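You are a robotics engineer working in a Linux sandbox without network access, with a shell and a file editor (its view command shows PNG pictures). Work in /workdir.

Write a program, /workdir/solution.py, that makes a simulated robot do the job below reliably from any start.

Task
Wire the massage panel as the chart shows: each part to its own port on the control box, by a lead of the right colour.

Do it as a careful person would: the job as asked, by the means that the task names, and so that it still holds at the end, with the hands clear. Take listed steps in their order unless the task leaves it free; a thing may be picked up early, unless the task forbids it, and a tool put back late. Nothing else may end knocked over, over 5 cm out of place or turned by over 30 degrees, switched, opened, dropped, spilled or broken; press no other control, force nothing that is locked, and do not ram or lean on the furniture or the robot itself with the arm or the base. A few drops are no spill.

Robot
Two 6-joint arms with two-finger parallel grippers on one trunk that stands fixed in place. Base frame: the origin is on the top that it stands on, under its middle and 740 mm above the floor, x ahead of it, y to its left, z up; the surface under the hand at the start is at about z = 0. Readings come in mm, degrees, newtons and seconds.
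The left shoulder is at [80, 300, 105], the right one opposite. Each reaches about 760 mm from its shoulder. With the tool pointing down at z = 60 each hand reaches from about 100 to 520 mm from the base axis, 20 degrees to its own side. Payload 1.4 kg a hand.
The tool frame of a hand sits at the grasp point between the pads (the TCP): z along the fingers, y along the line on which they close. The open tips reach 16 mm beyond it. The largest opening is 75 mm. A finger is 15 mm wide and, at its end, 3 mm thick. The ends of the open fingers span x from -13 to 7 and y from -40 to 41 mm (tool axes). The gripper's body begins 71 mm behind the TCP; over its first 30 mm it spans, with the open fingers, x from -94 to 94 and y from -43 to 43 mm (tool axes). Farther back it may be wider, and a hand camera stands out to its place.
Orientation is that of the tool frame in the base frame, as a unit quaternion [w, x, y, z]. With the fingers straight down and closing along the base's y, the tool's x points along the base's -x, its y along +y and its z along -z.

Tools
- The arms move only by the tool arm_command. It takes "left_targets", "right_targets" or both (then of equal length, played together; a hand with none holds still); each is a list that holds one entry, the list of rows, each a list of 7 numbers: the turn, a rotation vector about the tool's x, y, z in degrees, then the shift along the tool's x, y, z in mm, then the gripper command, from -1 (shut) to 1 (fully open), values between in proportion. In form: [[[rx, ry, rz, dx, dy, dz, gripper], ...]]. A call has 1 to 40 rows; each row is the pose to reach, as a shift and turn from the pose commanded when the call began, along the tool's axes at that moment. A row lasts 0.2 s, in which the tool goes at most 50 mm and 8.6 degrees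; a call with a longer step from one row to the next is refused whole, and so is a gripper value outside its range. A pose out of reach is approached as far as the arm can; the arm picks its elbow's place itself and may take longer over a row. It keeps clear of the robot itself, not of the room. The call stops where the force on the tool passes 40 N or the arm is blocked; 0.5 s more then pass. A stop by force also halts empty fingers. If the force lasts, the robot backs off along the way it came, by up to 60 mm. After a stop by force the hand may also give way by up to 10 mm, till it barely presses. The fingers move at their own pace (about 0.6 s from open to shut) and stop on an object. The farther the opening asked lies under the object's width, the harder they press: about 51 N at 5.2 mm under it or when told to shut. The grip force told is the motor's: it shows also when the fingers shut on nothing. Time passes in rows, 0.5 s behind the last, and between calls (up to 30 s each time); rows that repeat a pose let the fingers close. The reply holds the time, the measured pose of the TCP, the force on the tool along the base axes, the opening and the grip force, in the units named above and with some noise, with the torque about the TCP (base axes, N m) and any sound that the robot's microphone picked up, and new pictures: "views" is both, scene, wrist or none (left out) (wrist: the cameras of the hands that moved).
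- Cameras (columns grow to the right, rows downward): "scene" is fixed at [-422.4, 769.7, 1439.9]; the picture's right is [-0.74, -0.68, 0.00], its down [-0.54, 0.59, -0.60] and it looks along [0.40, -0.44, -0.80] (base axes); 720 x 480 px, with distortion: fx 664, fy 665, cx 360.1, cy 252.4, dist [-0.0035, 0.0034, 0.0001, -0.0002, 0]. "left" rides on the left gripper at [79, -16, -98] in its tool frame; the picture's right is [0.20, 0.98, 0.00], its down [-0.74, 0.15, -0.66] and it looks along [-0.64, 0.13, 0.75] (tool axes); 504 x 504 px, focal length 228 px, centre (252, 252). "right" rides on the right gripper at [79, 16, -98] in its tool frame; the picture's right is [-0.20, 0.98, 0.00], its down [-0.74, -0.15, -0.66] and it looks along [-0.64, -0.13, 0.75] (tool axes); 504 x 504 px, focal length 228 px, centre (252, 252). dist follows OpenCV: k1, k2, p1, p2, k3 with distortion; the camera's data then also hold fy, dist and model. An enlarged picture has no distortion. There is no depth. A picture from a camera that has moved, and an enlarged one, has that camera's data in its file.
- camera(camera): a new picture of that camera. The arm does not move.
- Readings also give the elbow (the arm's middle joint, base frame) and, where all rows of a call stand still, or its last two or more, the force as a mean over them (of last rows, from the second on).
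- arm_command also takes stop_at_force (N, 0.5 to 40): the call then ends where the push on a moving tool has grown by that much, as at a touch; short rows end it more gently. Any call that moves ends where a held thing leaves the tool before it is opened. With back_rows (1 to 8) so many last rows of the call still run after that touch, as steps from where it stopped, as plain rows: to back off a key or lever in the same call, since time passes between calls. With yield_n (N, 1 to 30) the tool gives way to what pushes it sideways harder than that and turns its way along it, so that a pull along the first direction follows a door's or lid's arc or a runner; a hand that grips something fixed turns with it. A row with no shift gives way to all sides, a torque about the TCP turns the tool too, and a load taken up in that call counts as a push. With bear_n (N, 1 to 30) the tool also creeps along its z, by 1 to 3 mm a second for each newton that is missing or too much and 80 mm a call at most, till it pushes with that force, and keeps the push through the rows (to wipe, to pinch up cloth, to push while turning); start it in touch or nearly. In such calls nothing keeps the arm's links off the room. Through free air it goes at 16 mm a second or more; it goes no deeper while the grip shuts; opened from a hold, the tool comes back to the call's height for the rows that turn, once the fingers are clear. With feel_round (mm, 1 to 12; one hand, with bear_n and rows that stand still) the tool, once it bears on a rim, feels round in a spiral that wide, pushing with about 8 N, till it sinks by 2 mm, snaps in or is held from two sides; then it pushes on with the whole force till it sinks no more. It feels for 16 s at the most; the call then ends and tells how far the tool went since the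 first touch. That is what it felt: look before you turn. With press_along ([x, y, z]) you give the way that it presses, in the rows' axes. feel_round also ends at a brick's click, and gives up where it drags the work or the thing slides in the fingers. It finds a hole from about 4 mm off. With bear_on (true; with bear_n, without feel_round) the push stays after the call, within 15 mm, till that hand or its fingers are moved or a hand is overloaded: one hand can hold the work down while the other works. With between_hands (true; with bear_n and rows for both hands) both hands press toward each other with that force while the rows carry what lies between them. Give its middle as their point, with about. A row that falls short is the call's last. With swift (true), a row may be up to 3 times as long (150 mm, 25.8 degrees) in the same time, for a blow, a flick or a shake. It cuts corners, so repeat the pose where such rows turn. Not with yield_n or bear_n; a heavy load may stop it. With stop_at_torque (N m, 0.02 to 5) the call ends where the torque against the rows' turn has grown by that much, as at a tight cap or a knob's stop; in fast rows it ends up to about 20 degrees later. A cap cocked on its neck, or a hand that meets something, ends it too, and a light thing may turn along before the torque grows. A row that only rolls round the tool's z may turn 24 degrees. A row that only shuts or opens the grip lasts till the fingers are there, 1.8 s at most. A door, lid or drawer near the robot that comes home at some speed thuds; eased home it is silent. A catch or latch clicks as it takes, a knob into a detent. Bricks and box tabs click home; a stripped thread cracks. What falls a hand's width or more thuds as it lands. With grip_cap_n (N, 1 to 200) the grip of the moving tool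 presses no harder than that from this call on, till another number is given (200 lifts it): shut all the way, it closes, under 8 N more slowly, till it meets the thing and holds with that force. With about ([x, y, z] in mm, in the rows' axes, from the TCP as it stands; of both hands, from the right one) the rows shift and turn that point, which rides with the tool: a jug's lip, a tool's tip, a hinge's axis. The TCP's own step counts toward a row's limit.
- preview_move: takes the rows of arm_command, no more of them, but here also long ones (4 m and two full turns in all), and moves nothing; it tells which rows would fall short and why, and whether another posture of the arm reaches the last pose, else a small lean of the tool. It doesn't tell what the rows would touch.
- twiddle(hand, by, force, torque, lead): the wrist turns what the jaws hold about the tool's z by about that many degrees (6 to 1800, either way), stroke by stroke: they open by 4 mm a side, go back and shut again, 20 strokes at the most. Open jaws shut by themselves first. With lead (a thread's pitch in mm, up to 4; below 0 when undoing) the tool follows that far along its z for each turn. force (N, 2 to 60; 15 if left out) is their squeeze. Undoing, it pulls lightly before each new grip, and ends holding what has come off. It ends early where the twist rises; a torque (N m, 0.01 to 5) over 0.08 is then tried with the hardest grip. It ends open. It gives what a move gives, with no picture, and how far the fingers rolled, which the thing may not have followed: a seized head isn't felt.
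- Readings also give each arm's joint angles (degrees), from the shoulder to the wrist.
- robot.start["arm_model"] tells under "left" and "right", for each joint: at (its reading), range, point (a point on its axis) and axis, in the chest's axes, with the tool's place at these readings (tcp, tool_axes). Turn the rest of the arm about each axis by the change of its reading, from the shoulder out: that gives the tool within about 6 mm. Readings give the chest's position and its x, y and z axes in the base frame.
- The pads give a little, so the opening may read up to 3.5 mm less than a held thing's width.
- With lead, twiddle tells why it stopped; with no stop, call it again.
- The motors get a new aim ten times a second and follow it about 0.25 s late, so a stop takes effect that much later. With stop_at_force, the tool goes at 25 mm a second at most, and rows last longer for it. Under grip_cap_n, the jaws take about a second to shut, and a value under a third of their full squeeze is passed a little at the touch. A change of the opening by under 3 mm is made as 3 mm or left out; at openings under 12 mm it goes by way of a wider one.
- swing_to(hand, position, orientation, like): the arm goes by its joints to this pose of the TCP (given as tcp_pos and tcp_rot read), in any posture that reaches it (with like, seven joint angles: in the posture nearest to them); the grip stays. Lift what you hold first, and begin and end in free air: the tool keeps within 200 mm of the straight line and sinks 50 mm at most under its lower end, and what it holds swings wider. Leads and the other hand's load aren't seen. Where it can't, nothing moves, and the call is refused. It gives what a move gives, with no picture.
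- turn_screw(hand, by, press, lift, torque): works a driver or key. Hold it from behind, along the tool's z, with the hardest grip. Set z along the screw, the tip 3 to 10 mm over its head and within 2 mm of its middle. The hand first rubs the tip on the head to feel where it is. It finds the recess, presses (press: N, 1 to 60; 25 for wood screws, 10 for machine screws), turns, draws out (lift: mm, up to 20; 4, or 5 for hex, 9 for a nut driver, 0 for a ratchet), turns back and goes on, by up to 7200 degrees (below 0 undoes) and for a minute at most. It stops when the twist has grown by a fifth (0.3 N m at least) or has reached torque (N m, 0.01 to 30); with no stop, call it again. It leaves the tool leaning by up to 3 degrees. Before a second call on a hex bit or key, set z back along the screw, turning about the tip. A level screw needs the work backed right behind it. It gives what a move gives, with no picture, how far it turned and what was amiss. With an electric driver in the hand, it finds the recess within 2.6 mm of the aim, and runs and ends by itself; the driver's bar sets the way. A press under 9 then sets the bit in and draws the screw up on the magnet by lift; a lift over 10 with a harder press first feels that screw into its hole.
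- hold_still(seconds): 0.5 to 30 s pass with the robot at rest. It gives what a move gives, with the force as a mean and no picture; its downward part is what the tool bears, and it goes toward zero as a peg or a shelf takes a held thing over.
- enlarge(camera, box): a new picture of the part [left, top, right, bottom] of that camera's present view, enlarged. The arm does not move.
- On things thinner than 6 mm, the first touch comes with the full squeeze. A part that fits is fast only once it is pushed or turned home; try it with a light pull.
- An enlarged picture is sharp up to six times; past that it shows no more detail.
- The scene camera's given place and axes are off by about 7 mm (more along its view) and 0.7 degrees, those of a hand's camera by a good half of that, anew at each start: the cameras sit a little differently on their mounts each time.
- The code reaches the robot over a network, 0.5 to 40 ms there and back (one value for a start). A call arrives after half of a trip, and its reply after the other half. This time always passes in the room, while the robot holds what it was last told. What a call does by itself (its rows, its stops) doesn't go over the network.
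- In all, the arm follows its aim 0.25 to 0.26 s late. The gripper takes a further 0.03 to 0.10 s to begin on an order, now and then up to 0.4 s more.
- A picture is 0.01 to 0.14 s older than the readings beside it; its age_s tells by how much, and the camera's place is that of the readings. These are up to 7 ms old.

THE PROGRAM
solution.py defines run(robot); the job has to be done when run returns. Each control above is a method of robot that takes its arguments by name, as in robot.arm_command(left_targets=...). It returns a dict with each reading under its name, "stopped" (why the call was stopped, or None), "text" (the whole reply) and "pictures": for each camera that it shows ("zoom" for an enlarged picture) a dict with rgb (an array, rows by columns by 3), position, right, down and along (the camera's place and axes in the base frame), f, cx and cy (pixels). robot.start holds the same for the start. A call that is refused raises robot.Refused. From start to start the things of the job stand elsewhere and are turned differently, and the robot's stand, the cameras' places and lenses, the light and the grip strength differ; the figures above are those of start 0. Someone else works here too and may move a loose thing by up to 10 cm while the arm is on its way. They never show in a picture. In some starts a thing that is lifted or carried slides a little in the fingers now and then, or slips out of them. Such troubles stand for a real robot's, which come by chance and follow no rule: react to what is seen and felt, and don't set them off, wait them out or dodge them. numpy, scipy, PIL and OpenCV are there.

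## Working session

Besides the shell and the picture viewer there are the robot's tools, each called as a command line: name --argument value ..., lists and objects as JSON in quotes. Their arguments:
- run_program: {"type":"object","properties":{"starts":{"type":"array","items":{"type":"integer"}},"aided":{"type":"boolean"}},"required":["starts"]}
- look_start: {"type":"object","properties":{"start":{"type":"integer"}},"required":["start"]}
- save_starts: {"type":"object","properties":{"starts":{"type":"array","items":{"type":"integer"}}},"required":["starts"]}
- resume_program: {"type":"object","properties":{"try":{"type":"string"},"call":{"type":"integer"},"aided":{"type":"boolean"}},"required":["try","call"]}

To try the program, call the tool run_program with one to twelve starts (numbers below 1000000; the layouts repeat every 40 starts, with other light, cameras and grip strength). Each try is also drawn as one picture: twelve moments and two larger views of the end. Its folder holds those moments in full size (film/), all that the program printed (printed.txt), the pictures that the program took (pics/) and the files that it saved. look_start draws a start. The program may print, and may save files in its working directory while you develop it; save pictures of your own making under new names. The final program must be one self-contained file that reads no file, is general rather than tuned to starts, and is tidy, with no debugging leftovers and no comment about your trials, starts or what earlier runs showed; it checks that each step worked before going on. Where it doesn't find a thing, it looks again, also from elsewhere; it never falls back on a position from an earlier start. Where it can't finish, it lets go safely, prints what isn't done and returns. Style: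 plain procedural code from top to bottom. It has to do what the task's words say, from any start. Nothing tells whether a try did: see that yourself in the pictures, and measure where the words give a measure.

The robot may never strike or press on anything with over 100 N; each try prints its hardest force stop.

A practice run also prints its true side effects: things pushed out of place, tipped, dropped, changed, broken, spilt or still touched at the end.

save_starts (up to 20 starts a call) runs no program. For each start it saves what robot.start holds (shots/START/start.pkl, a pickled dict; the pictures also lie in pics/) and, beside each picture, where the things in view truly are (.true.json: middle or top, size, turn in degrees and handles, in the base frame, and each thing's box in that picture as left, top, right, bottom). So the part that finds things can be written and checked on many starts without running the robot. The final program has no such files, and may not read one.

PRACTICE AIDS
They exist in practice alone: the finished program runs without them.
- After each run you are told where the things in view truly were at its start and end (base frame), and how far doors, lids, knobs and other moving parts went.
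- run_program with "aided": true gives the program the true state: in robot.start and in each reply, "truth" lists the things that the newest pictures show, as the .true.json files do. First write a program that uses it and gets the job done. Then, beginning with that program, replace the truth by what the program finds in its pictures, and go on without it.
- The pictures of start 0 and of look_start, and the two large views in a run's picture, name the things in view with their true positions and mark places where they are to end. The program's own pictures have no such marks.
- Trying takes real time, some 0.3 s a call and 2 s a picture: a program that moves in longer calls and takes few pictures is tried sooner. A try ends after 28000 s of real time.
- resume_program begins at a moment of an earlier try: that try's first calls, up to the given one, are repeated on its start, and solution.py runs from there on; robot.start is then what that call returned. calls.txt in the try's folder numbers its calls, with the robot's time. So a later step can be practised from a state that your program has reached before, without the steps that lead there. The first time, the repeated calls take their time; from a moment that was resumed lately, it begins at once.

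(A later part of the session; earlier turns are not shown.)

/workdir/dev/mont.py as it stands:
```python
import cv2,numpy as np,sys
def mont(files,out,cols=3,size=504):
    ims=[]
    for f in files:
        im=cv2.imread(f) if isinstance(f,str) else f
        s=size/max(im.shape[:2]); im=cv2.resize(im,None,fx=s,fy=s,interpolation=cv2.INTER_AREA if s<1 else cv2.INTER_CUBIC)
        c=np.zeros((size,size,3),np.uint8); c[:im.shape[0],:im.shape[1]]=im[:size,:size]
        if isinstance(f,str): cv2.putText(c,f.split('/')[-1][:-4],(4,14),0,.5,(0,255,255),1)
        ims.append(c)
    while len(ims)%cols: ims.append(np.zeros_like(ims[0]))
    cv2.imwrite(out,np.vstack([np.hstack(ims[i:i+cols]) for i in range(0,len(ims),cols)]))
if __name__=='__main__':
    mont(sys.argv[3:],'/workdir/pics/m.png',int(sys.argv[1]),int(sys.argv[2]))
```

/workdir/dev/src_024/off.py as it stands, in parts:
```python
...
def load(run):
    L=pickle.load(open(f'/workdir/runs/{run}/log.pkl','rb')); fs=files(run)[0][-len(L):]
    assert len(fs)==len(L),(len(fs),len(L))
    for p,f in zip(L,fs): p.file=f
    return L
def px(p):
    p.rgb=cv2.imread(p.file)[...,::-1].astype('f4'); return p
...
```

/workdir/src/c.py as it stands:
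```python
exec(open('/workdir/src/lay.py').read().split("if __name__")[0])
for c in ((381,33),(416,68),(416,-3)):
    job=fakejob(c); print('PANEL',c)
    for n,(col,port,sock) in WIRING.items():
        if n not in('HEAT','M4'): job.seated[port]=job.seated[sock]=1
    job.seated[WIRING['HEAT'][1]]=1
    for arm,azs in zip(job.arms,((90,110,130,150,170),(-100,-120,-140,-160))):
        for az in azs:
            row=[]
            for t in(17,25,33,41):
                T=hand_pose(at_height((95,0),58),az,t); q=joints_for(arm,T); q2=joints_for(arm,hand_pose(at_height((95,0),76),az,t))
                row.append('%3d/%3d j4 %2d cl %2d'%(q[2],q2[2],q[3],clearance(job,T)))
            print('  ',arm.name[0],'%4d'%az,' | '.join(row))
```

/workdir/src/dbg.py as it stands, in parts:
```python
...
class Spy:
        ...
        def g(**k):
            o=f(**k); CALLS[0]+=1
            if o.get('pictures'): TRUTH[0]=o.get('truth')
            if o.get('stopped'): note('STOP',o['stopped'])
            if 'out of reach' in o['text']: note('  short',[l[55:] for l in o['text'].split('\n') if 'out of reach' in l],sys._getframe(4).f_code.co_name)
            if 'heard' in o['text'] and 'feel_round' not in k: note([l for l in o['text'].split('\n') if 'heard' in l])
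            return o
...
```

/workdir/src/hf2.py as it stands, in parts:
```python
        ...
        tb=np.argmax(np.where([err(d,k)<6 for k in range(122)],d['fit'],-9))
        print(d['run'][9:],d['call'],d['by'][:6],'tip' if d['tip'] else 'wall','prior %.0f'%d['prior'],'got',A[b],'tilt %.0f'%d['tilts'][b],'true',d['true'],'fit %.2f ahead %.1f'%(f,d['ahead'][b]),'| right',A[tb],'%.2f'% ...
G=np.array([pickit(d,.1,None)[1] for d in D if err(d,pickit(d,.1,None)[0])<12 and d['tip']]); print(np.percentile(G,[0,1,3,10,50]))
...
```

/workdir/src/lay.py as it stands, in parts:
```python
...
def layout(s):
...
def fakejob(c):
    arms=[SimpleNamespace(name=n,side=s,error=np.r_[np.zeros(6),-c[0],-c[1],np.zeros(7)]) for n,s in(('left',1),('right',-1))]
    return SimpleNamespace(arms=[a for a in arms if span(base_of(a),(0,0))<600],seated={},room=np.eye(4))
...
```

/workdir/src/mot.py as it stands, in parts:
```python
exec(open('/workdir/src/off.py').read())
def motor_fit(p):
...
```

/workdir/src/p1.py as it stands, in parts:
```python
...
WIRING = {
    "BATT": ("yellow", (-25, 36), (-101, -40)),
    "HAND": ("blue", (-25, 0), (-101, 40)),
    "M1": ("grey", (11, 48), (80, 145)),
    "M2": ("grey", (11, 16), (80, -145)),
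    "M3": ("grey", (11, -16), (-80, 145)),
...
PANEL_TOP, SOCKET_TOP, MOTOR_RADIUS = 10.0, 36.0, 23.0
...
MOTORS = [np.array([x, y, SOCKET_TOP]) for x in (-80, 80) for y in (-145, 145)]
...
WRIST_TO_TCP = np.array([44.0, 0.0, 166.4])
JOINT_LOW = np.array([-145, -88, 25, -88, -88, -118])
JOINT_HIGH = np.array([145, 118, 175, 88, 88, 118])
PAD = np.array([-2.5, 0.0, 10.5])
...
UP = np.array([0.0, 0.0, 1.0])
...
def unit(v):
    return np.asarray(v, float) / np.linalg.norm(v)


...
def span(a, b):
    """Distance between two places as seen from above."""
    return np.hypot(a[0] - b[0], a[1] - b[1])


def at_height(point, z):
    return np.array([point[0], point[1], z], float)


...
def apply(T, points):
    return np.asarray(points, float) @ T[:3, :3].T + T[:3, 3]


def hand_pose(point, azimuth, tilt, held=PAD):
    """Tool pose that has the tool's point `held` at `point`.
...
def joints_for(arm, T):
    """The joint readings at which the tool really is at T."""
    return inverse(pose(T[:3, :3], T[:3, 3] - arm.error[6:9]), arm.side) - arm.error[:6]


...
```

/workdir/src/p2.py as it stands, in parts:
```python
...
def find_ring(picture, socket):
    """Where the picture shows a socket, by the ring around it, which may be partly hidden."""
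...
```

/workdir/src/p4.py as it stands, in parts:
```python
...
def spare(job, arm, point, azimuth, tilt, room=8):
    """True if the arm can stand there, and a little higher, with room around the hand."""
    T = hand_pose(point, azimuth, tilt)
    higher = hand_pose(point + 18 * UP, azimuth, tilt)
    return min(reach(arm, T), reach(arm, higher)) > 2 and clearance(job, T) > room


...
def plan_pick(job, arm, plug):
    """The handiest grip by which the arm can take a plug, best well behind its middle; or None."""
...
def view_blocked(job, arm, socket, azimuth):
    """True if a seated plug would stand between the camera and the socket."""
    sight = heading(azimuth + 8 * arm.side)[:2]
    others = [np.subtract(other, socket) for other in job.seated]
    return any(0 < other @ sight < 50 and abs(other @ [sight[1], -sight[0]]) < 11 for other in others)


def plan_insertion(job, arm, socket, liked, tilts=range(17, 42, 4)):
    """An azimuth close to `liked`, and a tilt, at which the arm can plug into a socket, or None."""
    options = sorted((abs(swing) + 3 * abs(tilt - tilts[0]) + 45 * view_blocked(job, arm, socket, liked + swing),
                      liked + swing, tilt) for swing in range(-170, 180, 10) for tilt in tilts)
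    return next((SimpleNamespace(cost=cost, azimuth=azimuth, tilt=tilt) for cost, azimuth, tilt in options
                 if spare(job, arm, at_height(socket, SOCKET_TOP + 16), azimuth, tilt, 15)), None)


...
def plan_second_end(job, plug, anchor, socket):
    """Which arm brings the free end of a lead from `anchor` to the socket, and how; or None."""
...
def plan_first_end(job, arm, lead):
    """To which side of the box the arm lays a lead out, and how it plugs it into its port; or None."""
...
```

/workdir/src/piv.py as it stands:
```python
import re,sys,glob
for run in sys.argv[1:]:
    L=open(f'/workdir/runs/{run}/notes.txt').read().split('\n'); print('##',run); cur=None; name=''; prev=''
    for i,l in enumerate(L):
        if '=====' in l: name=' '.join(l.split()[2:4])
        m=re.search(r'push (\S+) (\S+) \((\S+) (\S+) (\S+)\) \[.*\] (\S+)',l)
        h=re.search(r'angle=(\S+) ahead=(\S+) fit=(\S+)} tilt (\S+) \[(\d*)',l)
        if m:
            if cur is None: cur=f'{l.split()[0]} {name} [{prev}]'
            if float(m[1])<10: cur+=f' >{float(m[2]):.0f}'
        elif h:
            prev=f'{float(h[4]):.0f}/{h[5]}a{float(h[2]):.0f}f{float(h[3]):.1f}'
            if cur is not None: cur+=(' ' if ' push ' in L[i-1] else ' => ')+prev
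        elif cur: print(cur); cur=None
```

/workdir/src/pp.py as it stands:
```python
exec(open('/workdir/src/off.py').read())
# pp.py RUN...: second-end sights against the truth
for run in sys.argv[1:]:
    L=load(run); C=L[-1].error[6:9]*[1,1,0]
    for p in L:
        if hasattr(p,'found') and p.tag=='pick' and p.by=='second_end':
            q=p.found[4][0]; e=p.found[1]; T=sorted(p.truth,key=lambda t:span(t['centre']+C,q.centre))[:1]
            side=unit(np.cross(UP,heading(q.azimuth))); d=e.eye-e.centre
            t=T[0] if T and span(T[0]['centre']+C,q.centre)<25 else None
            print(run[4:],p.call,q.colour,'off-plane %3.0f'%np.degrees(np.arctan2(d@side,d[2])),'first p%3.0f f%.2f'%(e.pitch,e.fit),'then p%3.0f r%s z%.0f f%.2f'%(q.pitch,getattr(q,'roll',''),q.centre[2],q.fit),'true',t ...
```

```bash
cd /workdir/src; grep -n '=====\|TROUBLE\|STOP\|short' ../runs/027_start6/notes.txt | cut -c1-150; python3 c.py; python3 piv.py 027_start6 | cut -c1-170
```

```text
2:47 ===== BATT 0 t 73.1
26:94 ===== BATT 1 t 140.8
50:147 ===== HAND 0 t 216.6
76:201 ===== HAND 1 t 294.0
103:257 ===== M1 0 t 369.3
127:300 ===== M1 1 t 431.7
136:318 TROUBLE the plug sits badly in the fingers
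138:329 ===== M1 1 t 474.4
166:381 ===== M2 0 t 543.4
190:428 ===== M2 1 t 614.8
221:495 ===== M3 0 t 713.1
247:546 ===== M3 1 t 792.1
273:594 ===== HEAT 0 t 860.4
297:640 ===== HEAT 1 t 930.8
313:678 STOP stopped in row 3 (right hand): the force on the tool passed its limit at 49 N (the readings are from after the stop); the commanded pose 
314:678 TROUBLE stopped in row 3 (right hand): the force on the tool passed its limit at 49 N (the readings are from after the stop); the commanded po
316:691 ===== HEAT 1 t 1012.2
322:704 TROUBLE the fingers missed the plug
324:710 ===== HEAT 1 t 1043.0
339:741 TROUBLE the plug did not go in
341:753 ===== HEAT 1 t 1110.6
PANEL (381, 33)
   l   90  41/ 33 j4 77 cl 30 |  54/ 49 j4 67 cl 29 |  64/ 60 j4 58 cl 28 |  72/ 69 j4 50 cl 17
   l  110  48/ 42 j4 69 cl 17 |  64/ 60 j4 55 cl 23 |  77/ 74 j4 43 cl 29 |  88/ 85 j4 31 cl 17
   l  130  52/ 46 j4 65 cl  2 |  70/ 66 j4 49 cl 11 |  84/ 81 j4 34 cl 21 |  96/ 93 j4 20 cl 31
   l  150  53/ 47 j4 64 cl -4 |  71/ 67 j4 47 cl  7 |  86/ 83 j4 32 cl 20 |  98/ 95 j4 18 cl 17
   l  170  51/ 45 j4 66 cl -1 |  69/ 65 j4 50 cl 11 |  83/ 79 j4 36 cl 26 |  94/ 92 j4 22 cl 31
   r -100  13/ 13 j4 86 cl 26 |  38/ 29 j4 68 cl 29 |  58/ 53 j4 52 cl 33 |  71/ 68 j4 39 cl 17
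   r -120  13/ 13 j4 83 cl  9 |  49/ 43 j4 58 cl 16 |  68/ 64 j4 41 cl 24 |  82/ 79 j4 26 cl 31
   r -140  13/ 13 j4 82 cl -2 |  52/ 47 j4 55 cl  8 |  71/ 68 j4 37 cl 19 |  86/ 83 j4 21 cl 31
   r -160  13/ 13 j4 83 cl -4 |  50/ 44 j4 57 cl  8 |  69/ 65 j4 40 cl 22 |  83/ 80 j4 25 cl 17
PANEL (416, 68)
   l   90  19/ 13 j4 89 cl 30 |  41/ 33 j4 75 cl 29 |  52/ 47 j4 67 cl 28 |  61/ 56 j4 59 cl 17
   l  110  36/ 24 j4 76 cl 17 |  55/ 50 j4 61 cl 23 |  69/ 65 j4 49 cl 29 |  80/ 77 j4 37 cl 17
   l  130  42/ 34 j4 70 cl  2 |  63/ 59 j4 52 cl 11 |  78/ 75 j4 38 cl 21 |  90/ 88 j4 24 cl 31
   l  150  44/ 37 j4 67 cl -4 |  66/ 62 j4 49 cl  7 |  81/ 78 j4 34 cl 20 |  94/ 91 j4 19 cl 17
   l  170  43/ 35 j4 69 cl -1 |  64/ 60 j4 51 cl 11 |  79/ 76 j4 36 cl 26 |  92/ 89 j4 22 cl 31
   r -100  13/ 13 j4 84 cl 26 |  13/ 13 j4 78 cl 29 |  13/ 13 j4 73 cl 33 |  46/ 40 j4 49 cl 17
   r -120  13/ 13 j4 81 cl  9 |  13/ 13 j4 74 cl 16 |  39/ 31 j4 54 cl 24 |  62/ 58 j4 34 cl 31
   r -140  13/ 13 j4 80 cl -2 |  13/ 13 j4 73 cl  8 |  45/ 39 j4 48 cl 19 |  67/ 63 j4 29 cl 31
   r -160  13/ 13 j4 81 cl -4 |  13/ 13 j4 74 cl  8 |  40/ 32 j4 53 cl 22 |  63/ 59 j4 33 cl 17
PANEL (416, -3)
   l   90  13/ 13 j4 89 cl 30 |  13/ 13 j4 85 cl 29 |  33/ 18 j4 71 cl 28 |  50/ 45 j4 58 cl 17
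   l  110  13/ 13 j4 85 cl 17 |  32/ 13 j4 69 cl 23 |  56/ 51 j4 51 cl 29 |  71/ 67 j4 36 cl 17
   l  130  13/ 13 j4 82 cl  2 |  43/ 36 j4 60 cl 11 |  65/ 61 j4 41 cl 21 |  80/ 77 j4 25 cl 31
   l  150  13/ 13 j4 81 cl -4 |  45/ 39 j4 58 cl  7 |  67/ 63 j4 39 cl 20 |  82/ 79 j4 23 cl 17
   l  170  13/ 13 j4 83 cl -1 |  40/ 32 j4 62 cl 11 |  62/ 58 j4 44 cl 26 |  77/ 74 j4 29 cl 31
   r -100  13/ 13 j4 87 cl 26 |  22/ 13 j4 78 cl 29 |  49/ 43 j4 59 cl 33 |  63/ 59 j4 46 cl 17
   r -120  13/ 13 j4 83 cl  9 |  42/ 34 j4 62 cl 16 |  63/ 59 j4 45 cl 24 |  77/ 74 j4 30 cl 31
   r -140  13/ 13 j4 82 cl -2 |  47/ 41 j4 57 cl  8 |  68/ 64 j4 39 cl 19 |  83/ 80 j4 23 cl 31
   r -160  13/ 13 j4 82 cl -4 |  46/ 40 j4 58 cl  8 |  67/ 63 j4 40 cl 22 |  82/ 79 j4 24 cl 17
## 027_start6
67 BATT 0 [60/a7f2.7] >0 4/a3f2.4 => 6/a3f2.9
118 BATT 1 [60/a8f2.9] >0 4/a5f2.3 => 6/a5f2.7
170 HAND 0 [64/a9f2.7] >0 8/a6f2.3 >1 2/a5f2.4 => 4/a5f2.6
225 HAND 1 [50/a5f2.4] >0 9/a2f2.3 >1 2/a2f2.2 => 5/a2f2.6
276 M1 0 [58/59a6f2.4] >0 4/1a1f1.9 => 3/0a1f2.2
351 M1 1 [58/59a6f2.6] >0 12/14a4f2.1 >2 6/9a3f2.0 >4 1/2a2f1.9 => 1/4a2f2.7
402 M2 0 [57/59a7f2.3] >0 5/2a2f2.1 => 2/0a2f2.2
452 M2 1 [60/52a7f2.6] >0 12/8a2f1.9 => 16/6a6f2.5
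468 M2 1 [13/10a2f2.6] >2 7/9a3f1.6 => 18/7a-1f2.1
516 M3 0 [60/59a7f2.2] >0 3/7a2f2.1 => 5/9a3f2.5
568 M3 1 [47/49a6f2.3] >0 11/11a5f2.0 >2 0/1a4f1.8 => 1/2a3f2.3
615 HEAT 0 [60/59a6f2.7] >0 0/0a3f1.2 => 3/7a2f2.8
664 HEAT 1 [53/52a6f2.7] >0 6/5a4f2.2 => 5/2a4f2.6
732 HEAT 1 [40/40a6f2.6] >0 16/9a3f2.2 => 13/8a3f2.7
```

```bash
cd /workdir/src; cat off.py; python3 lay.py
```

```text
import sys,glob,pickle,os
sys.path.insert(0,'/workdir/dev')
from mont import mont
for _f in ('p1','p2','p3','p4'):
    if os.path.exists(f'/workdir/src/{_f}.py'): exec(compile(open(f'/workdir/src/{_f}.py').read(),_f,'exec'))
def note(*a): pass
np.set_printoptions(precision=2, suppress=True, linewidth=170)
def files(run):
    import json
    fs=sorted((f for f in glob.glob(f'/workdir/runs/{run}/pics/*.png') if '/000_' not in f),key=lambda f:int(f.split('/')[-1].split('_')[0]))
    scene=[f for f in fs if 'scene' in f or cv2.imread(f).shape[:2]!=(504,504)]
    return [f for f in fs if f not in scene],[f for f in scene if 'zoom' in f]
def load(run):
    L=pickle.load(open(f'/workdir/runs/{run}/log.pkl','rb')); fs=files(run)[0][-len(L):]
    assert len(fs)==len(L),(len(fs),len(L))
    for p,f in zip(L,fs): p.file=f
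    return L
def px(p):
    p.rgb=cv2.imread(p.file)[...,::-1].astype('f4'); return p
def bgr(p): return np.ascontiguousarray((255*(px(p).rgb[...,::-1]/255)**.8).astype('u1'))
def fake(p): return SimpleNamespace(name=p.arm,reply={p.arm+'_finger_gap':p.gap},table=getattr(p,'table',None),mount=p.mount,error=p.error)
def draw(im,p,colour,c,axis,col=(0,255,0)):
    n=unit(np.cross(axis,c-p.camera[:3,3])); r=PINS[colour][1]; t=nose(colour)
    h=[(t,r*.6),(t-2,r),(12,r),(12,6),(-12,6),(-12,3.6),(-20,2.5)]
    P=[c+s*axis+u*n for s,u in h]+[c+s*axis-u*n for s,u in h[::-1]]
    cv2.polylines(im,[(project(p,np.array(P))*16).astype('i4')],True,col,1,cv2.LINE_AA,4)
PANEL (381, 33)
       [([-57.0, 145.0], 180), ([-57.0, -145.0], 180)]
   BATT [('l', -179, 90, 17, 75), ('r', -179, 150, 17, 135)] then r [ -80. -122.] 270 -135 17 0.2s
       [([-57.0, 145.0], 180), ([-57.0, -145.0], 180)]
   HAND [('l', 215, -110, 17, 104), ('r', 215, -90, 17, 84)] then l [-80. 122.] 90 152 17 0.3s
       [([-57.0, 145.0], 180), ([-57.0, -145.0], 180)]
   M1 [('l', 263, -100, 17, 71), ('r', 263, -90, 17, 93)] then l [ 68. 125.] 60 75 17 0.3s
       [([-57.0, 145.0], 180), ([-57.0, -145.0], 180)]
   M2 [('l', -199, 110, 17, 58), ('r', -199, 180, 17, 128)] then r [  74. -123.] 285 -67 17 0.4s
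       [([-57.0, 145.0], 180), ([-57.0, -145.0], 180)]
   M3 [('l', 199, -120, 17, 63), ('r', 199, -90, 17, 33)] then l [-68. 125.] 120 119 17 0.4s
       [([-57.0, 145.0], 180), ([-57.0, -145.0], 180)]
   HEAT [('l', -251, 100, 17, 225), ('r', -251, 120, 17, 245)] then r [ -68. -125.] 240 -103 25 0.4s
       [([-57.0, 145.0], 180), ([-57.0, -145.0], 180)]
   M4 [('l', -263, 110, 17, 68), ('r', -263, 120, 17, 78)] then r [ -68. -125.] 240 -133 17 0.4s
PANEL (416, 68)
       [([-57.0, 145.0], 180), ([-57.0, -145.0], 180)]
   BATT [('l', -179, 90, 17, 75), ('r', -179, 190, 21, 187)] then r [ -80. -122.] 270 -135 17 0.2s
       [([-57.0, 145.0], 180), ([-57.0, -145.0], 180)]
   HAND [('l', 215, -110, 17, 104), ('r', 215, -90, 17, 122)] then l [-80. 122.] 90 152 17 0.3s
       [([-57.0, 145.0], 180), ([-57.0, -145.0], 180)]
   M1 [('l', 263, -100, 17, 71), ('r', 263, -100, 29, 187)] then l [ 74. 123.] 75 75 17 0.3s
       [([-57.0, 145.0], 180), ([-57.0, -145.0], 180)]
   M2 [('l', -199, 110, 17, 68), ('r', -199, 180, 25, 162)] then r [  80. -122.] 270 -87 17 0.4s
       [([-57.0, 145.0], 180), ([-57.0, -145.0], 180)]
   M3 [('l', 199, -120, 17, 63), ('r', 199, -100, 17, 67)] then l [-68. 125.] 120 119 17 0.4s
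       [([-57.0, 145.0], 180), ([-57.0, -145.0], 180)]
   HEAT [('l', -251, 100, 17, 243), ('r', -251, 140, 17, 283)] then r [ -68. -125.] 240 -103 37 0.5s
       [([-57.0, 145.0], 180), ([-57.0, -145.0], 180)]
   M4 [('l', -263, 110, 17, 68), ('r', -263, 150, 17, 108)] then r [ -68. -125.] 240 -133 17 0.4s
PANEL (416, -3)
       [([-57.0, 145.0], 180), ([-57.0, -145.0], 180)]
   BATT [('l', -179, 90, 17, 75), ('r', -179, 150, 17, 135)] then r [ -80. -122.] 270 -135 17 0.3s
       [([-57.0, 145.0], 180), ([-57.0, -145.0], 180)]
   HAND [('l', 215, -130, 17, 124), ('r', 215, -90, 17, 84)] then l [-80. 122.] 90 152 17 0.3s
       [([-57.0, 145.0], 180), ([-57.0, -145.0], 180)]
   M1 [('l', 263, -120, 17, 91), ('r', 263, -90, 17, 79)] then l [ 74. 123.] 75 75 17 0.4s
       [([-57.0, 145.0], 180), ([-57.0, -145.0], 180)]
   M2 [('l', -199, 110, 17, 63), ('r', -199, 140, 29, 129)] then r [  74. -123.] 285 -77 17 0.4s
       [([-57.0, 145.0], 180), ([-57.0, -145.0], 180)]
   M3 [('l', 199, -150, 17, 93), ('r', 199, -90, 17, 33)] then l [-68. 125.] 120 119 17 0.4s
       [([-57.0, 145.0], 180), ([-57.0, -145.0], 180)]
   HEAT [('l', -251, 100, 17, 243), ('r', -251, 120, 17, 250)] then r [ -68. -125.] 240 -113 25 0.5s
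       [([-57.0, 145.0], 180), ([-57.0, -145.0], 180)]
   M4 [('l', -263, 110, 17, 91), ('r', -263, 120, 17, 78)] then r [ -68. -125.] 240 -133 17 0.4s
PANEL (381, 386)
       [([-57.0, 145.0], 180)]
   BATT [('l', -179, 90, 17, 75)] then l [ -80. -122.] 270 -135 17 0.0s
       [([-57.0, 145.0], 180)]
   HAND [('l', 215, -90, 17, 106)] then l [-68. 125.] 120 152 17 0.0s
       [([-57.0, 145.0], 180)]
   M1 [('l', 263, -90, 17, 126)] then l [ 92. 125.] 120 125 17 0.1s
       [([-57.0, 145.0], 180)]
   M2 [('l', -199, 110, 17, 63)] then l [  80. -122.] 270 -77 17 0.0s
       [([-57.0, 145.0], 180)]
   M3 [('l', 199, -90, 17, 53)] then l [-68. 125.] 120 119 17 0.0s
       [([-57.0, 145.0], 180)]
   HEAT [('l', -251, 100, 17, 188)] then l [ -68. -125.] 240 87 17 0.1s
       [([-57.0, 145.0], 180)]
   M4 [('l', -263, 110, 17, 68)] then l [ -68. -125.] 240 -133 17 0.1s
```

```bash
cd /workdir/src; sed -n '297,341p' ../runs/027_start6/notes.txt | cut -c1-260
```

```text
640 ===== HEAT 1 t 930.8
645  look right (-10.0 -251.0 15.0) [{centre=(-6.1 -216.5 5.9) azimuth=237.8 pitch=1.5 roll=0 fit=1.04}]
645 free {centre=(-6.1 -216.5 5.9) azimuth=237.8 pitch=1.5 roll=0 fit=1.04} right {wall=[(-68.5 -125.1 36.0) 240] azimuth=-113.3 tilt=33 cost=170.8}
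647 pick {centre=(-5.8 -215.9 5.8) azimuth=238.2 pitch=1.33 roll=0 fit=1.04} {cost=20.0 point=(-2.1 -210.0 6.0) azimuth=238.2 tilt=5 gap=28.0 back=7}
651   probe (-0.5 -0.2 -1.1) [0.70 0.20 -0.20]
653   gap 11.0 55.3
655   held {angle=87.0 ahead=6.2 fit=2.7} tilt 81.8 [79]
655  fitting False
658   held {angle=86.0 ahead=6.4 fit=2.7} tilt 53.3 [52]
664   push 40 0.00 (11.0 15.3 1.9) [2.1 2.0 2.2] 5.3
667   push 22 0.00 (3.2 7.7 9.4) [1.40 1.20 0.00] 5.2
669   push 7 0.00 (1.7 3.2 15.7) [0.30 1.9 1.20] 5.5
670   held {angle=27.0 ahead=4.2 fit=2.2} tilt 5.8 [5]
673   held {angle=26.0 ahead=4.0 fit=2.6} tilt 4.6 [2]
673  fitting {cost=12.0 azimuth=-113.3 tilt=32.0}
676   held {angle=27.0 ahead=4.0 fit=2.4} tilt 9.5 [8]
678 STOP stopped in row 3 (right hand): the force on the tool passed its limit at 49 N (the readings are from after the stop); the commanded pose is now the measured one
678 TROUBLE stopped in row 3 (right hand): the force on the tool passed its limit at 49 N (the readings are from after the stop); the commanded pose is now the measured one
691 panel (0.9 1.4) 0.24 0.64
691 ===== HEAT 1 t 1012.2
695  look right (-10.0 -251.0 15.0) [{centre=(-3.7 -230.0 17.8) azimuth=204.5 pitch=52.9 roll=0 fit=0.92}]
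695 free {centre=(-3.7 -230.0 17.8) azimuth=204.5 pitch=52.9 roll=0 fit=0.92} right {wall=[(-68.5 -125.1 36.0) 240] azimuth=-113.3 tilt=33 cost=154.9}
697 pick {centre=(-1.4 -228.7 14.7) azimuth=201.4 pitch=39.8 roll=0 fit=0.96} {cost=15.0 point=(3.6 -226.7 19.2) azimuth=201.4 tilt=0 gap=28.0 back=7}
702   probe (0.8 -0.4 -1.2) [0.20 0.30 -0.10]
704   gap 0.00 42.3
704 TROUBLE the fingers missed the plug
710 panel (0.7 0.9) 0.17 0.63
710 ===== HEAT 1 t 1043.0
714  look right (4.9 -226.6 15.0) [{centre=(1.1 -230.0 8.0) azimuth=202.0 pitch=16.2 roll=0 fit=0.94}]
714 free {centre=(1.1 -230.0 8.0) azimuth=202.0 pitch=16.2 roll=0 fit=0.94} right {wall=[(-68.5 -125.1 36.0) 240] azimuth=-113.3 tilt=33 cost=170.8}
716 pick {centre=(2.8 -228.5 6.8) azimuth=200.2 pitch=5.1 roll=0 fit=1.01} {cost=5.0 point=(9.3 -226.1 7.4) azimuth=200.2 tilt=-10 gap=28.0 back=7}
719   probe (-0.1 -0.9 -1.5) [2.0 1.10 0.00]
721   gap 11.0 55.1
723   held {angle=73.0 ahead=6.4 fit=2.6} tilt 80.4 [80]
723  fitting False
726   held {angle=73.0 ahead=6.4 fit=2.6} tilt 40.1 [40]
732   push 40 0.00 (11.5 17.6 3.1) [1.20 3.1 1.20] 5.4
734   push 22 0.00 (5.5 9.7 9.7) [1.7 2.3 -0.40] 5.5
737   push 7 0.00 (0.3 1.7 14.6) [1.5 0.90 0.10] 5.9
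738   held {angle=16.0 ahead=2.6 fit=2.2} tilt 16.4 [9]
741   held {angle=19.0 ahead=3.4 fit=2.7} tilt 12.6 [8]
741  fitting None
741 TROUBLE the plug did not go in
753 panel (0.3 -0.3) -0.00 0.63
753 ===== HEAT 1 t 1110.6
```

```bash
cd /workdir/src; cat mot.py; cat > mot2.py <<'E'
exec(open('/workdir/src/off.py').read())
import re
# ring offset of the motor in the pictures at the wall, against the lean reached
for run in sys.argv[1:]:
    L=load(run); last=None
    for p in L:
        if hasattr(p,'held') and p.args and p.args[0]:
            if last and p.call-last<6: last=p.call; continue
            last=p.call
            px(p); P=apply(p.tool,PAD); m=min(MOTORS,key=lambda m:span(m,P)); w=unit((m-P)*[1,1,0]); r=find_ring(p,m)-m
            tilt=-np.degrees(np.arcsin(p.tool[2,0]))
            print(run[4:],p.call,p.arm[0],m[:2],'ring along %.1f across %.1f'%(r@w,r@np.cross(UP,w)),'lean %.0f'%(p.held[3]-tilt),'pad dist %.1f'%(span(m,P)-23),'tilt %.0f'%tilt)
E
python3 mot2.py 027_start4 027_start6
```

```text
exec(open('/workdir/src/off.py').read())
def motor_fit(p):
    px(p); img=np.log(cv2.GaussianBlur(p.rgb.min(axis=2),(0,0),1.2)+8)
    m=min(MOTORS,key=lambda m:span(m,p.tool[:3,3])); sp=np.array([heading(a) for a in range(0,360,5)])
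    def sc(x,w=.6):
        c=m+x[:,None,:3]; f=lambda r:sample(p,img,c+r*sp)
        e=lambda v:(v.clip(0)/(v.clip(0)+.2)).mean(1)
        return e(f(6.7-w)-f(6.7+w))+e(f(8.7+w)-f(8.7-w))+e(f(23-w)-f(23+w))
    x,s=climb(lambda x:sc(x,1),[0,0,0],[3,3,4],14,400); x,s=climb(lambda x:sc(x,.4),x,[1,1,2],12,400)
    return x,s
for spec in sys.argv[1:]:
    run,calls=spec.split(':'); calls=[c for x in calls.split(',') for c in (range(int(x.split('-')[0]),int(x.split('-')[-1])+1))]
    for p in load(run):
        if p.call in calls and p.by in('stand_upright',):
            x,s=motor_fit(p); print(run,p.call,p.arm,x.round(1),'%.2f'%s,'pad',apply(p.tool,PAD).round(1),'q',p.joints.round(0),[ (t['centre'],t.get('tilt')) for t in p.truth if np.linalg.norm(t['centre']+p.error[6:9]*0-apply(p.tool,PAD)+p.error[6:9])<45])
start4 72 l [-80. 145.] ring along 1.4 across 0.6 lean 9 pad dist 5.7 tilt 17
start4 124 r [ -80. -145.] ring along 2.4 across 0.3 lean 3 pad dist 1.5 tilt 17
start4 173 r [ -80. -145.] ring along 2.9 across -0.8 lean 8 pad dist 5.5 tilt 17
start4 226 l [-80. 145.] ring along 1.7 across -0.4 lean 9 pad dist 5.4 tilt 17
start4 275 l [-80. 145.] ring along 2.0 across 0.1 lean 9 pad dist 5.1 tilt 17
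start4 324 l [ 80. 145.] ring along 2.2 across 1.0 lean 16 pad dist 5.7 tilt 17
start4 375 r [ -80. -145.] ring along 3.0 across -0.8 lean 9 pad dist 4.5 tilt 17
start4 426 r [  80. -145.] ring along 3.3 across -0.5 lean 8 pad dist 2.9 tilt 17
start4 477 r [ -80. -145.] ring along 3.6 across -0.8 lean 9 pad dist 4.3 tilt 17
start4 529 l [-80. 145.] ring along 2.4 across -0.6 lean 9 pad dist 4.3 tilt 17
start4 580 l [-80. 145.] ring along 2.0 across 0.2 lean -14 pad dist 4.4 tilt 17
start4 632 r [ -80. -145.] ring along 3.0 across 0.0 lean 2 pad dist 2.2 tilt 24
start4 680 l [-80. 145.] ring along 0.0 across 0.0 lean -7 pad dist 1.9 tilt 17
start4 735 r [ -80. -145.] ring along 2.7 across 0.5 lean 0 pad dist 2.9 tilt 17
start6 74 l [-80. 145.] ring along 1.9 across 0.4 lean 3 pad dist 2.8 tilt 17
start6 125 r [ -80. -145.] ring along 2.2 across 0.3 lean 4 pad dist 2.7 tilt 17
start6 177 r [ -80. -145.] ring along 2.7 across -1.7 lean 8 pad dist 4.7 tilt 17
start6 231 l [-80. 145.] ring along 2.1 across -0.3 lean 9 pad dist 5.0 tilt 17
start6 281 l [-80. 145.] ring along 1.6 across 0.1 lean -4 pad dist -0.2 tilt 16
start6 354 l [ 80. 145.] ring along 4.9 across 1.5 lean 12 pad dist 3.1 tilt 17
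start6 407 l [-80. 145.] ring along 1.6 across -0.7 lean -5 pad dist 1.4 tilt 16
start6 457 r [  80. -145.] ring along -0.6 across 1.9 lean -11 pad dist 1.5 tilt 16
start6 469 r [  80. -145.] ring along -0.1 across 2.1 lean -7 pad dist 1.5 tilt 17
start6 522 r [ -80. -145.] ring along 1.1 across -2.8 lean 3 pad dist 3.5 tilt 17
start6 571 l [-80. 145.] ring along 4.1 across -0.7 lean 11 pad dist 4.1 tilt 17
start6 620 l [-80. 145.] ring along 0.0 across 0.0 lean 0 pad dist 1.9 tilt 17
start6 670 r [ -80. -145.] ring along 1.1 across 1.0 lean -6 pad dist 2.8 tilt 33
start6 738 r [ -80. -145.] ring along 1.1 across 0.6 lean -16 pad dist 0.4 tilt 32
```

```bash
cd /workdir/src; python3 pp.py 026_start{0,1,2,3,4,5,6,19} 027_start{4,6} 2>&1 | grep -v None | cut -c1-120
```

```text
start1 317 grey off-plane  16 first p  0 f0.85 then p 10 r z7 f0.86 true ('z9', 15)
start1 331 grey off-plane  17 first p  0 f0.81 then p  0 r z5 f0.88 true ('z6', 0)
start1 601 grey off-plane -30 first p 17 f0.91 then p 23 r z20 f0.93 true ('z23', 27)
start3 310 grey off-plane  19 first p  1 f0.94 then p  2 r z6 f0.96 true ('z8', 7)
start3 434 grey off-plane -19 first p 38 f0.84 then p 34 r z14 f0.69 true ('z10', 7)
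start3 502 grey off-plane  -3 first p 45 f0.82 then p 32 r z14 f0.77 true ('z15', 17)
start3 597 grey off-plane  24 first p 39 f0.82 then p 15 r z8 f0.84 true ('z9', 10)
start3 690 red off-plane -16 first p -1 f1.08 then p  0 r z6 f1.07 true ('z8', 10)
start3 904 grey off-plane -17 first p -2 f0.84 then p -3 r z7 f0.69 true ('z9', 3)
start4 521 grey off-plane  20 first p  2 f0.84 then p  4 r z6 f0.84 true ('z9', 14)
start4 639 grey off-plane -17 first p -4 f0.84 then p  0 r z16 f0.87 true ('z18', 1)
start4 853 grey off-plane  20 first p 46 f0.82 then p 42 r z16 f0.75 true ('z14', 38)
start5 318 grey off-plane  20 first p  0 f0.82 then p -0 r z2 f0.89 true ('z6', 0)
start5 560 grey off-plane -19 first p -2 f0.89 then p  2 r z6 f0.85 true ('z9', 9)
start6 624 grey off-plane  20 first p 44 f0.77 then p 16 r z8 f0.87 true ('z8', 10)
start6 626 grey off-plane  20 first p 44 f0.77 then p 17 r z8 f0.87 true ('z8', 10)
start19 285 grey off-plane  27 first p 32 f0.86 then p 16 r z8 f0.85 true ('z9', 17)
start19 404 grey off-plane  -7 first p  1 f0.97 then p  1 r z6 f0.87 true ('z8', 11)
start19 493 grey off-plane  24 first p  1 f0.86 then p  3 r z6 f0.89 true ('z8', 12)
start19 578 red off-plane -14 first p 19 f0.98 then p  2 r z6 f1.00 true ('z8', 8)
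start4 302 grey off-plane  21 first p -0 f0.81 then p -0 r0 z4 f0.88 true ('z6', 0)
start4 404 grey off-plane -22 first p -5 f0.90 then p -1 r0 z16 f0.92 true ('z18', 0)
start4 507 grey off-plane  24 first p -2 f0.83 then p  1 r0 z5 f0.91 true ('z8', 10)
start4 609 red off-plane -23 first p 43 f0.98 then p  3 r0 z6 f0.89 true ('z8', 9)
start4 611 red off-plane -23 first p 43 f0.98 then p  2 r0 z6 f0.98 true ('z8', 9)
start4 710 grey off-plane -17 first p -2 f0.87 then p  1 r45 z8 f0.79 true ('z10', 6)
start6 306 grey off-plane  21 first p 37 f0.85 then p 24 r0 z10 f0.86 true ('z9', 17)
start6 334 grey off-plane  26 first p  3 f0.82 then p -1 r0 z5 f0.91 true ('z6', 0)
start6 435 grey off-plane -25 first p 17 f0.82 then p  0 r45 z7 f0.82 true ('z10', 8)
start6 552 grey off-plane  25 first p 31 f0.81 then p 12 r0 z7 f0.88 true ('z8', 10)
start6 647 red off-plane -11 first p  2 f1.04 then p  1 r0 z6 f1.04 true ('z8', 10)
start6 697 red off-plane  -5 first p 53 f0.92 then p 40 r0 z15 f0.96 true ('z9', 12)
start6 716 red off-plane  -7 first p 16 f0.94 then p  5 r0 z7 f1.01 true ('z10', 17)
```

```bash
cd /workdir/src; cp -r /workdir/src /workdir/dev/src_027; python3 - <<'E'
import re
def sub(f,a,b):
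    s=open(f).read(); assert s.count(a)==1,(f,a,s.count(a)); open(f,'w').write(s.replace(a,b))
sub('p1.py','''JOINT_LOW = np.array([-145, -88, 25, -88, -88, -118])''','''# The elbow is kept well bent, as a stretched arm tells forces badly.
JOINT_LOW = np.array([-145, -88, 39, -88, -88, -118])''')
sub('p4.py','''    options = sorted((abs(swing) + 3 * abs(tilt - tilts[0]) + 45 * view_blocked(job, arm, socket, liked + swing),
                      liked + swing, tilt) for swing in range(-170, 180, 10) for tilt in tilts)
    return next((SimpleNamespace(cost=cost, azimuth=azimuth, tilt=tilt) for cost, azimuth, tilt in options
                 if spare(job, arm, at_height(socket, SOCKET_TOP + 16), azimuth, tilt, 15)), None)
''','''    def cost(azimuth, tilt):
        elbow = joints_for(arm, hand_pose(point, azimuth, tilt))[2]
        return (abs(azimuth - liked) + 3 * abs(tilt - tilts[0]) + 3 * max(62 - elbow, 0)
                + 45 * view_blocked(job, arm, socket, azimuth))

    point = at_height(socket, SOCKET_TOP + 16)
    options = sorted((cost(azimuth, tilt), azimuth, tilt) for azimuth in liked + np.arange(-170, 180, 10)
                     for tilt in tilts)
    return next((SimpleNamespace(cost=cost, azimuth=azimuth, tilt=tilt) for cost, azimuth, tilt in options
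                 if spare(job, arm, point, azimuth, tilt, 15)), None)
''')
E
python3 lay.py | grep -v '^       '
cat > lay2.py <<'E'
exec(open('/workdir/src/lay.py').read().split("if __name__")[0])
for s in range(30):
    try: c,leads=layout(s)
    except Exception as e: print(s,'?',e); continue
    job=fakejob(c); row=[]
    for col,ends in leads:
        best=[min([g.cost for g in (plan_pick(job,a,e) for e in ends) if g],default=None) for a in job.arms]
        row.append(col[:3]+':'+'/'.join('-' if b is None else '%d'%b for b in best))
    print(s,c,' '.join(row))
E
python3 lay2.py
```

```text
PANEL (381, 33)
   BATT [('l', -179, np.int64(90), 17, 75), ('r', 251, np.int64(-90), 17, 162)] then r [ -80. -122.] 270 -135 17 0.4s
   HAND [('l', 215, np.int64(-110), 17, 104), ('r', 215, np.int64(-90), 17, 84)] then l [-80. 122.] 90 152 17 0.5s
   M1 [('l', 263, np.int64(-100), 17, 71), ('r', 263, np.int64(-90), 25, 125)] then l [ 68. 125.] 60 75 17 0.5s
   M2 [('l', -199, np.int64(110), 17, 58), ('r', -199, np.int64(180), 21, 140)] then r [  74. -123.] 285 -67 17 0.5s
   M3 [('l', 199, np.int64(-120), 17, 63), ('r', 199, np.int64(-90), 17, 33)] then l [-68. 125.] 120 119 17 0.6s
   HEAT [('l', -251, np.int64(100), 17, 237), ('r', -251, np.int64(120), 17, 257)] then r [ -68. -125.] 240 -103 33 0.6s
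   M4 [('l', -263, np.int64(110), 17, 68), ('r', -263, np.int64(120), 17, 78)] then r [ -68. -125.] 240 -133 17 0.6s
PANEL (416, 68)
   BATT [('l', -179, np.int64(90), 17, 75), ('r', -179, np.int64(200), 29, 221)] then r [ -80. -122.] 270 -135 17 0.4s
   HAND [('l', 215, np.int64(-110), 17, 104), ('r', 215, np.int64(-90), 25, 146)] then l [-80. 122.] 90 152 17 0.5s
   M1 [('l', 263, np.int64(-100), 17, 73), ('r', 263, np.int64(-100), 37, 212)] then l [ 74. 123.] 75 75 17 0.5s
   M2 [('l', -199, np.int64(110), 17, 89), ('r', -199, np.int64(190), 33, 217)] then r [  80. -122.] 270 -97 25 0.5s
   M3 [('l', 199, np.int64(-120), 17, 64), ('r', 199, np.int64(-90), 29, 94)] then l [-68. 125.] 120 119 17 0.6s
   HEAT [('l', -251, np.int64(100), 17, 259), ('r', -251, np.int64(150), 17, 333)] then r [ -68. -125.] 240 -123 41 0.6s
   M4 [('l', -263, np.int64(110), 17, 68), ('r', -263, np.int64(190), 21, 160)] then r [ -68. -125.] 240 -133 17 0.6s
PANEL (416, -3)
   BATT [('l', -179, np.int64(90), 17, 75), ('r', 251, np.int64(-90), 17, 148)] then r [ -80. -122.] 270 -135 17 0.5s
   HAND [('l', 215, np.int64(-130), 17, 132), ('r', 215, np.int64(-90), 17, 84)] then l [-80. 122.] 90 152 17 0.5s
   M1 [('l', 263, np.int64(-120), 17, 111), ('r', 263, np.int64(-100), 25, 126)] then l [ 74. 123.] 75 85 17 0.6s
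   M2 [('l', -199, np.int64(110), 17, 73), ('r', -199, np.int64(180), 21, 155)] then r [  74. -123.] 285 -77 17 0.6s
   M3 [('l', 199, np.int64(-180), 21, 136), ('r', 199, np.int64(-90), 17, 33)] then l [-68. 125.] 120 119 17 0.6s
   HEAT [('l', -251, np.int64(100), 17, 256), ('r', -251, np.int64(120), 17, 263)] then r [ -68. -125.] 240 -113 33 0.6s
   M4 [('l', -263, np.int64(110), 25, 115), ('r', -263, np.int64(120), 17, 79)] then r [ -68. -125.] 240 -133 17 0.6s
PANEL (381, 386)
   BATT [('l', -179, np.int64(90), 17, 75)] then l [ -80. -122.] 270 -135 17 0.1s
   HAND [('l', 215, np.int64(-90), 17, 106)] then l [-68. 125.] 120 152 17 0.1s
   M1 [('l', 263, np.int64(-90), 17, 138)] then l [ 92. 125.] 120 125 17 0.1s
   M2 [('l', -199, np.int64(110), 17, 63)] then l [  80. -122.] 270 -77 17 0.1s
   M3 [('l', 199, np.int64(-90), 17, 53)] then l [-68. 125.] 120 119 17 0.1s
   HEAT [('l', -251, np.int64(100), 17, 188)] then l [ -68. -125.] 240 87 17 0.1s
   M4 [('l', -263, np.int64(110), 17, 68)] then l [ -68. -125.] 240 -133 17 0.1s
0 (381, 33) gre:0/- gre:-/0 gre:0/- gre:-/0 red:0/- blu:-/0
1 (381, 33) gre:0/- gre:-/0 gre:0/- gre:-/0 red:0/-
2 (416, 68) gre:0/- gre:49/0 gre:0/- gre:-/0 red:0/- blu:-/0
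3 (416, -3) gre:0/- gre:-/0 gre:0/- gre:-/0 red:0/- blu:-/0
4 (381, 33) gre:0/- gre:-/0 gre:0/- gre:-/0 red:0/- blu:-/0
5 (381, 33) gre:0/- gre:-/0 gre:0/- gre:-/0 red:0/-
6 (416, 68) gre:0/- gre:69/0 gre:0/- gre:-/0 red:0/-
7 (416, 68) gre:0/- gre:69/0 gre:0/- gre:-/0 red:0/- blu:-/0
8 (381, 33) gre:0/- gre:-/0 gre:0/- gre:-/0 red:0/- blu:-/0
9 (416, 68) gre:0/- gre:69/0 gre:0/- gre:-/0 red:0/- blu:-/0
10 (381, 33) gre:0/- gre:-/0 gre:0/- gre:-/0 red:0/- blu:-/0
11 (381, 33) gre:0/- gre:-/0 gre:0/- gre:-/0 red:0/- blu:-/0
12 (381, 33) gre:0/- gre:-/0 gre:0/- gre:-/0 red:0/-
13 (381, 33) gre:0/- gre:-/0 gre:0/- gre:-/0 red:0/- blu:-/0
14 (381, 33) gre:0/- gre:-/0 gre:0/- gre:-/0 red:0/-
15 (416, 68) gre:0/- gre:69/0 gre:0/- gre:-/0 red:0/-
16 (381, 33) gre:0/- gre:-/0 gre:0/- gre:-/0 red:0/- blu:-/0
17 (381, 33) gre:0/- gre:-/0 gre:0/- gre:-/0 red:0/- blu:-/0
18 (381, 33) gre:0/- gre:-/0 gre:0/- gre:-/0 red:0/-
19 (381, 386) gre:0 gre:0 gre:0 gre:0 red:0
20 (381, 33) gre:0/- gre:-/0 gre:0/- gre:-/0 red:0/-
21 (381, 33) gre:0/- gre:-/0 gre:0/- gre:-/0 red:0/- blu:-/0
22 (381, 33) gre:0/- gre:-/0 gre:0/- gre:-/0 red:0/- blu:-/0
23 (381, 386) gre:0 gre:0 gre:0 gre:0 red:0
24 (416, 68) gre:0/- gre:69/0 gre:0/- gre:-/0 red:0/-
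25 (416, 68) gre:0/- gre:69/0 gre:0/- gre:-/0 red:0/-
26 (381, 33) gre:0/- gre:-/0 gre:0/- gre:-/0 red:0/-
27 (381, 33) gre:0/- gre:-/0 gre:0/- gre:-/0 red:0/- blu:-/0
28 (381, 33) gre:0/- gre:-/0 gre:0/- gre:-/0 red:0/- blu:-/0
29 (381, 33) gre:0/- gre:-/0 gre:0/- gre:-/0 red:0/- blu:-/0
```

```bash
cd /workdir/src; cat > lay3.py <<'E'
exec(open('/workdir/src/lay.py').read().split("if __name__")[0])
for c in [(381,-386),(381,-320),(416,421),(416,351),(416,-351),(381,200),(416,150),(416,103),(451,33),(451,103),(346,33),(346,-2),(381,-33),(416,-68)]:
    job=fakejob(c); row=[]
    for name,(col,port,sock) in WIRING.items():
        lead=SimpleNamespace(port=port,socket=sock); P=[p for p in (plan_first_end(job,a,lead) for a in job.arms) if p]
        job.seated[port]=1
        if P:
            p=min(P,key=lambda p:p.cost); q=plan_second_end(job,SimpleNamespace(centre=p.spot+10*UP,azimuth=90*np.sign(p.spot[1]),pitch=40),port,sock)
            row.append(f"{name}:"+''.join(w.arm.name[0]+('+' if w.spot[1]>0 else '-') for w in P)+f">{q.arm.name[0]}{q.tilt}")
        else: row.append(name+':NONE')
        job.seated[sock]=1
    print(c,' '.join(row))
E
python3 lay3.py
```

```text
(381, -386) BATT:r->r17 HAND:r+>r17 M1:r+>r17 M2:r->r17 M3:r+>r17 HEAT:r->r17 M4:r->r17
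(381, -320) BATT:r->r17 HAND:r+>r17 M1:r+>r17 M2:r->r17 M3:r+>r17 HEAT:r->r17 M4:r->r17
(416, 421) BATT:l->l17 HAND:l+>l17 M1:l->l29 M2:l->l17 M3:l+>l17 HEAT:l->l17 M4:l->l17
(416, 351) BATT:l->l17 HAND:l+>l17 M1:l->l21 M2:l->l17 M3:l+>l17 HEAT:l->l17 M4:l->l17
(416, -351) BATT:r->r17 HAND:r+>r17 M1:r+>r17 M2:r->r21 M3:r+>r17 HEAT:r->r17 M4:r->r17
(381, 200) BATT:l-r->l17 HAND:l+r+>l17 M1:l+>l17 M2:l-r->r33 M3:l+r+>l17 HEAT:l-r->l17 M4:l-r->r17
(416, 150) BATT:l-r->r17 HAND:l+r+>l17 M1:l+r+>l17 M2:l-r->r33 M3:l+r+>l17 HEAT:l-r->l21 M4:l-r->r17
(416, 103) BATT:l-r->r17 HAND:l+r+>l17 M1:l+r+>l17 M2:l-r->r25 M3:l+r+>l17 HEAT:l-r->r41 M4:l-r->r17
(451, 33) BATT:l-r->r17 HAND:l+r+>l17 M1:l+r+>l21 M2:l-r->r25 M3:l+r+>l17 HEAT:l-r->r41 M4:l-r->r17
(451, 103) BATT:l-r->r17 HAND:l+r+>l17 M1:l+r+>l21 M2:l-r->r33 M3:l+r+>l17 HEAT:l+r+>l29 M4:l-r->r17
(346, 33) BATT:l-r->r17 HAND:l+r+>l17 M1:l+r+>l17 M2:l-r->r17 M3:l+r+>l17 HEAT:l-r->r29 M4:l-r->r17
(346, -2) BATT:l-r->r17 HAND:l+r+>l17 M1:l+r+>l17 M2:l-r->r17 M3:l+r+>l17 HEAT:l-r->r21 M4:l-r->r17
(381, -33) BATT:l-r->r17 HAND:l+r+>l17 M1:l+r+>l17 M2:l-r->r17 M3:l+r+>l17 HEAT:l-r->r25 M4:l-r->r17
(416, -68) BATT:l-r->r17 HAND:l-r+>l17 M1:l+r+>l25 M2:l-r->r17 M3:l+r+>l17 HEAT:l-r->r29 M4:l-r->r17
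```

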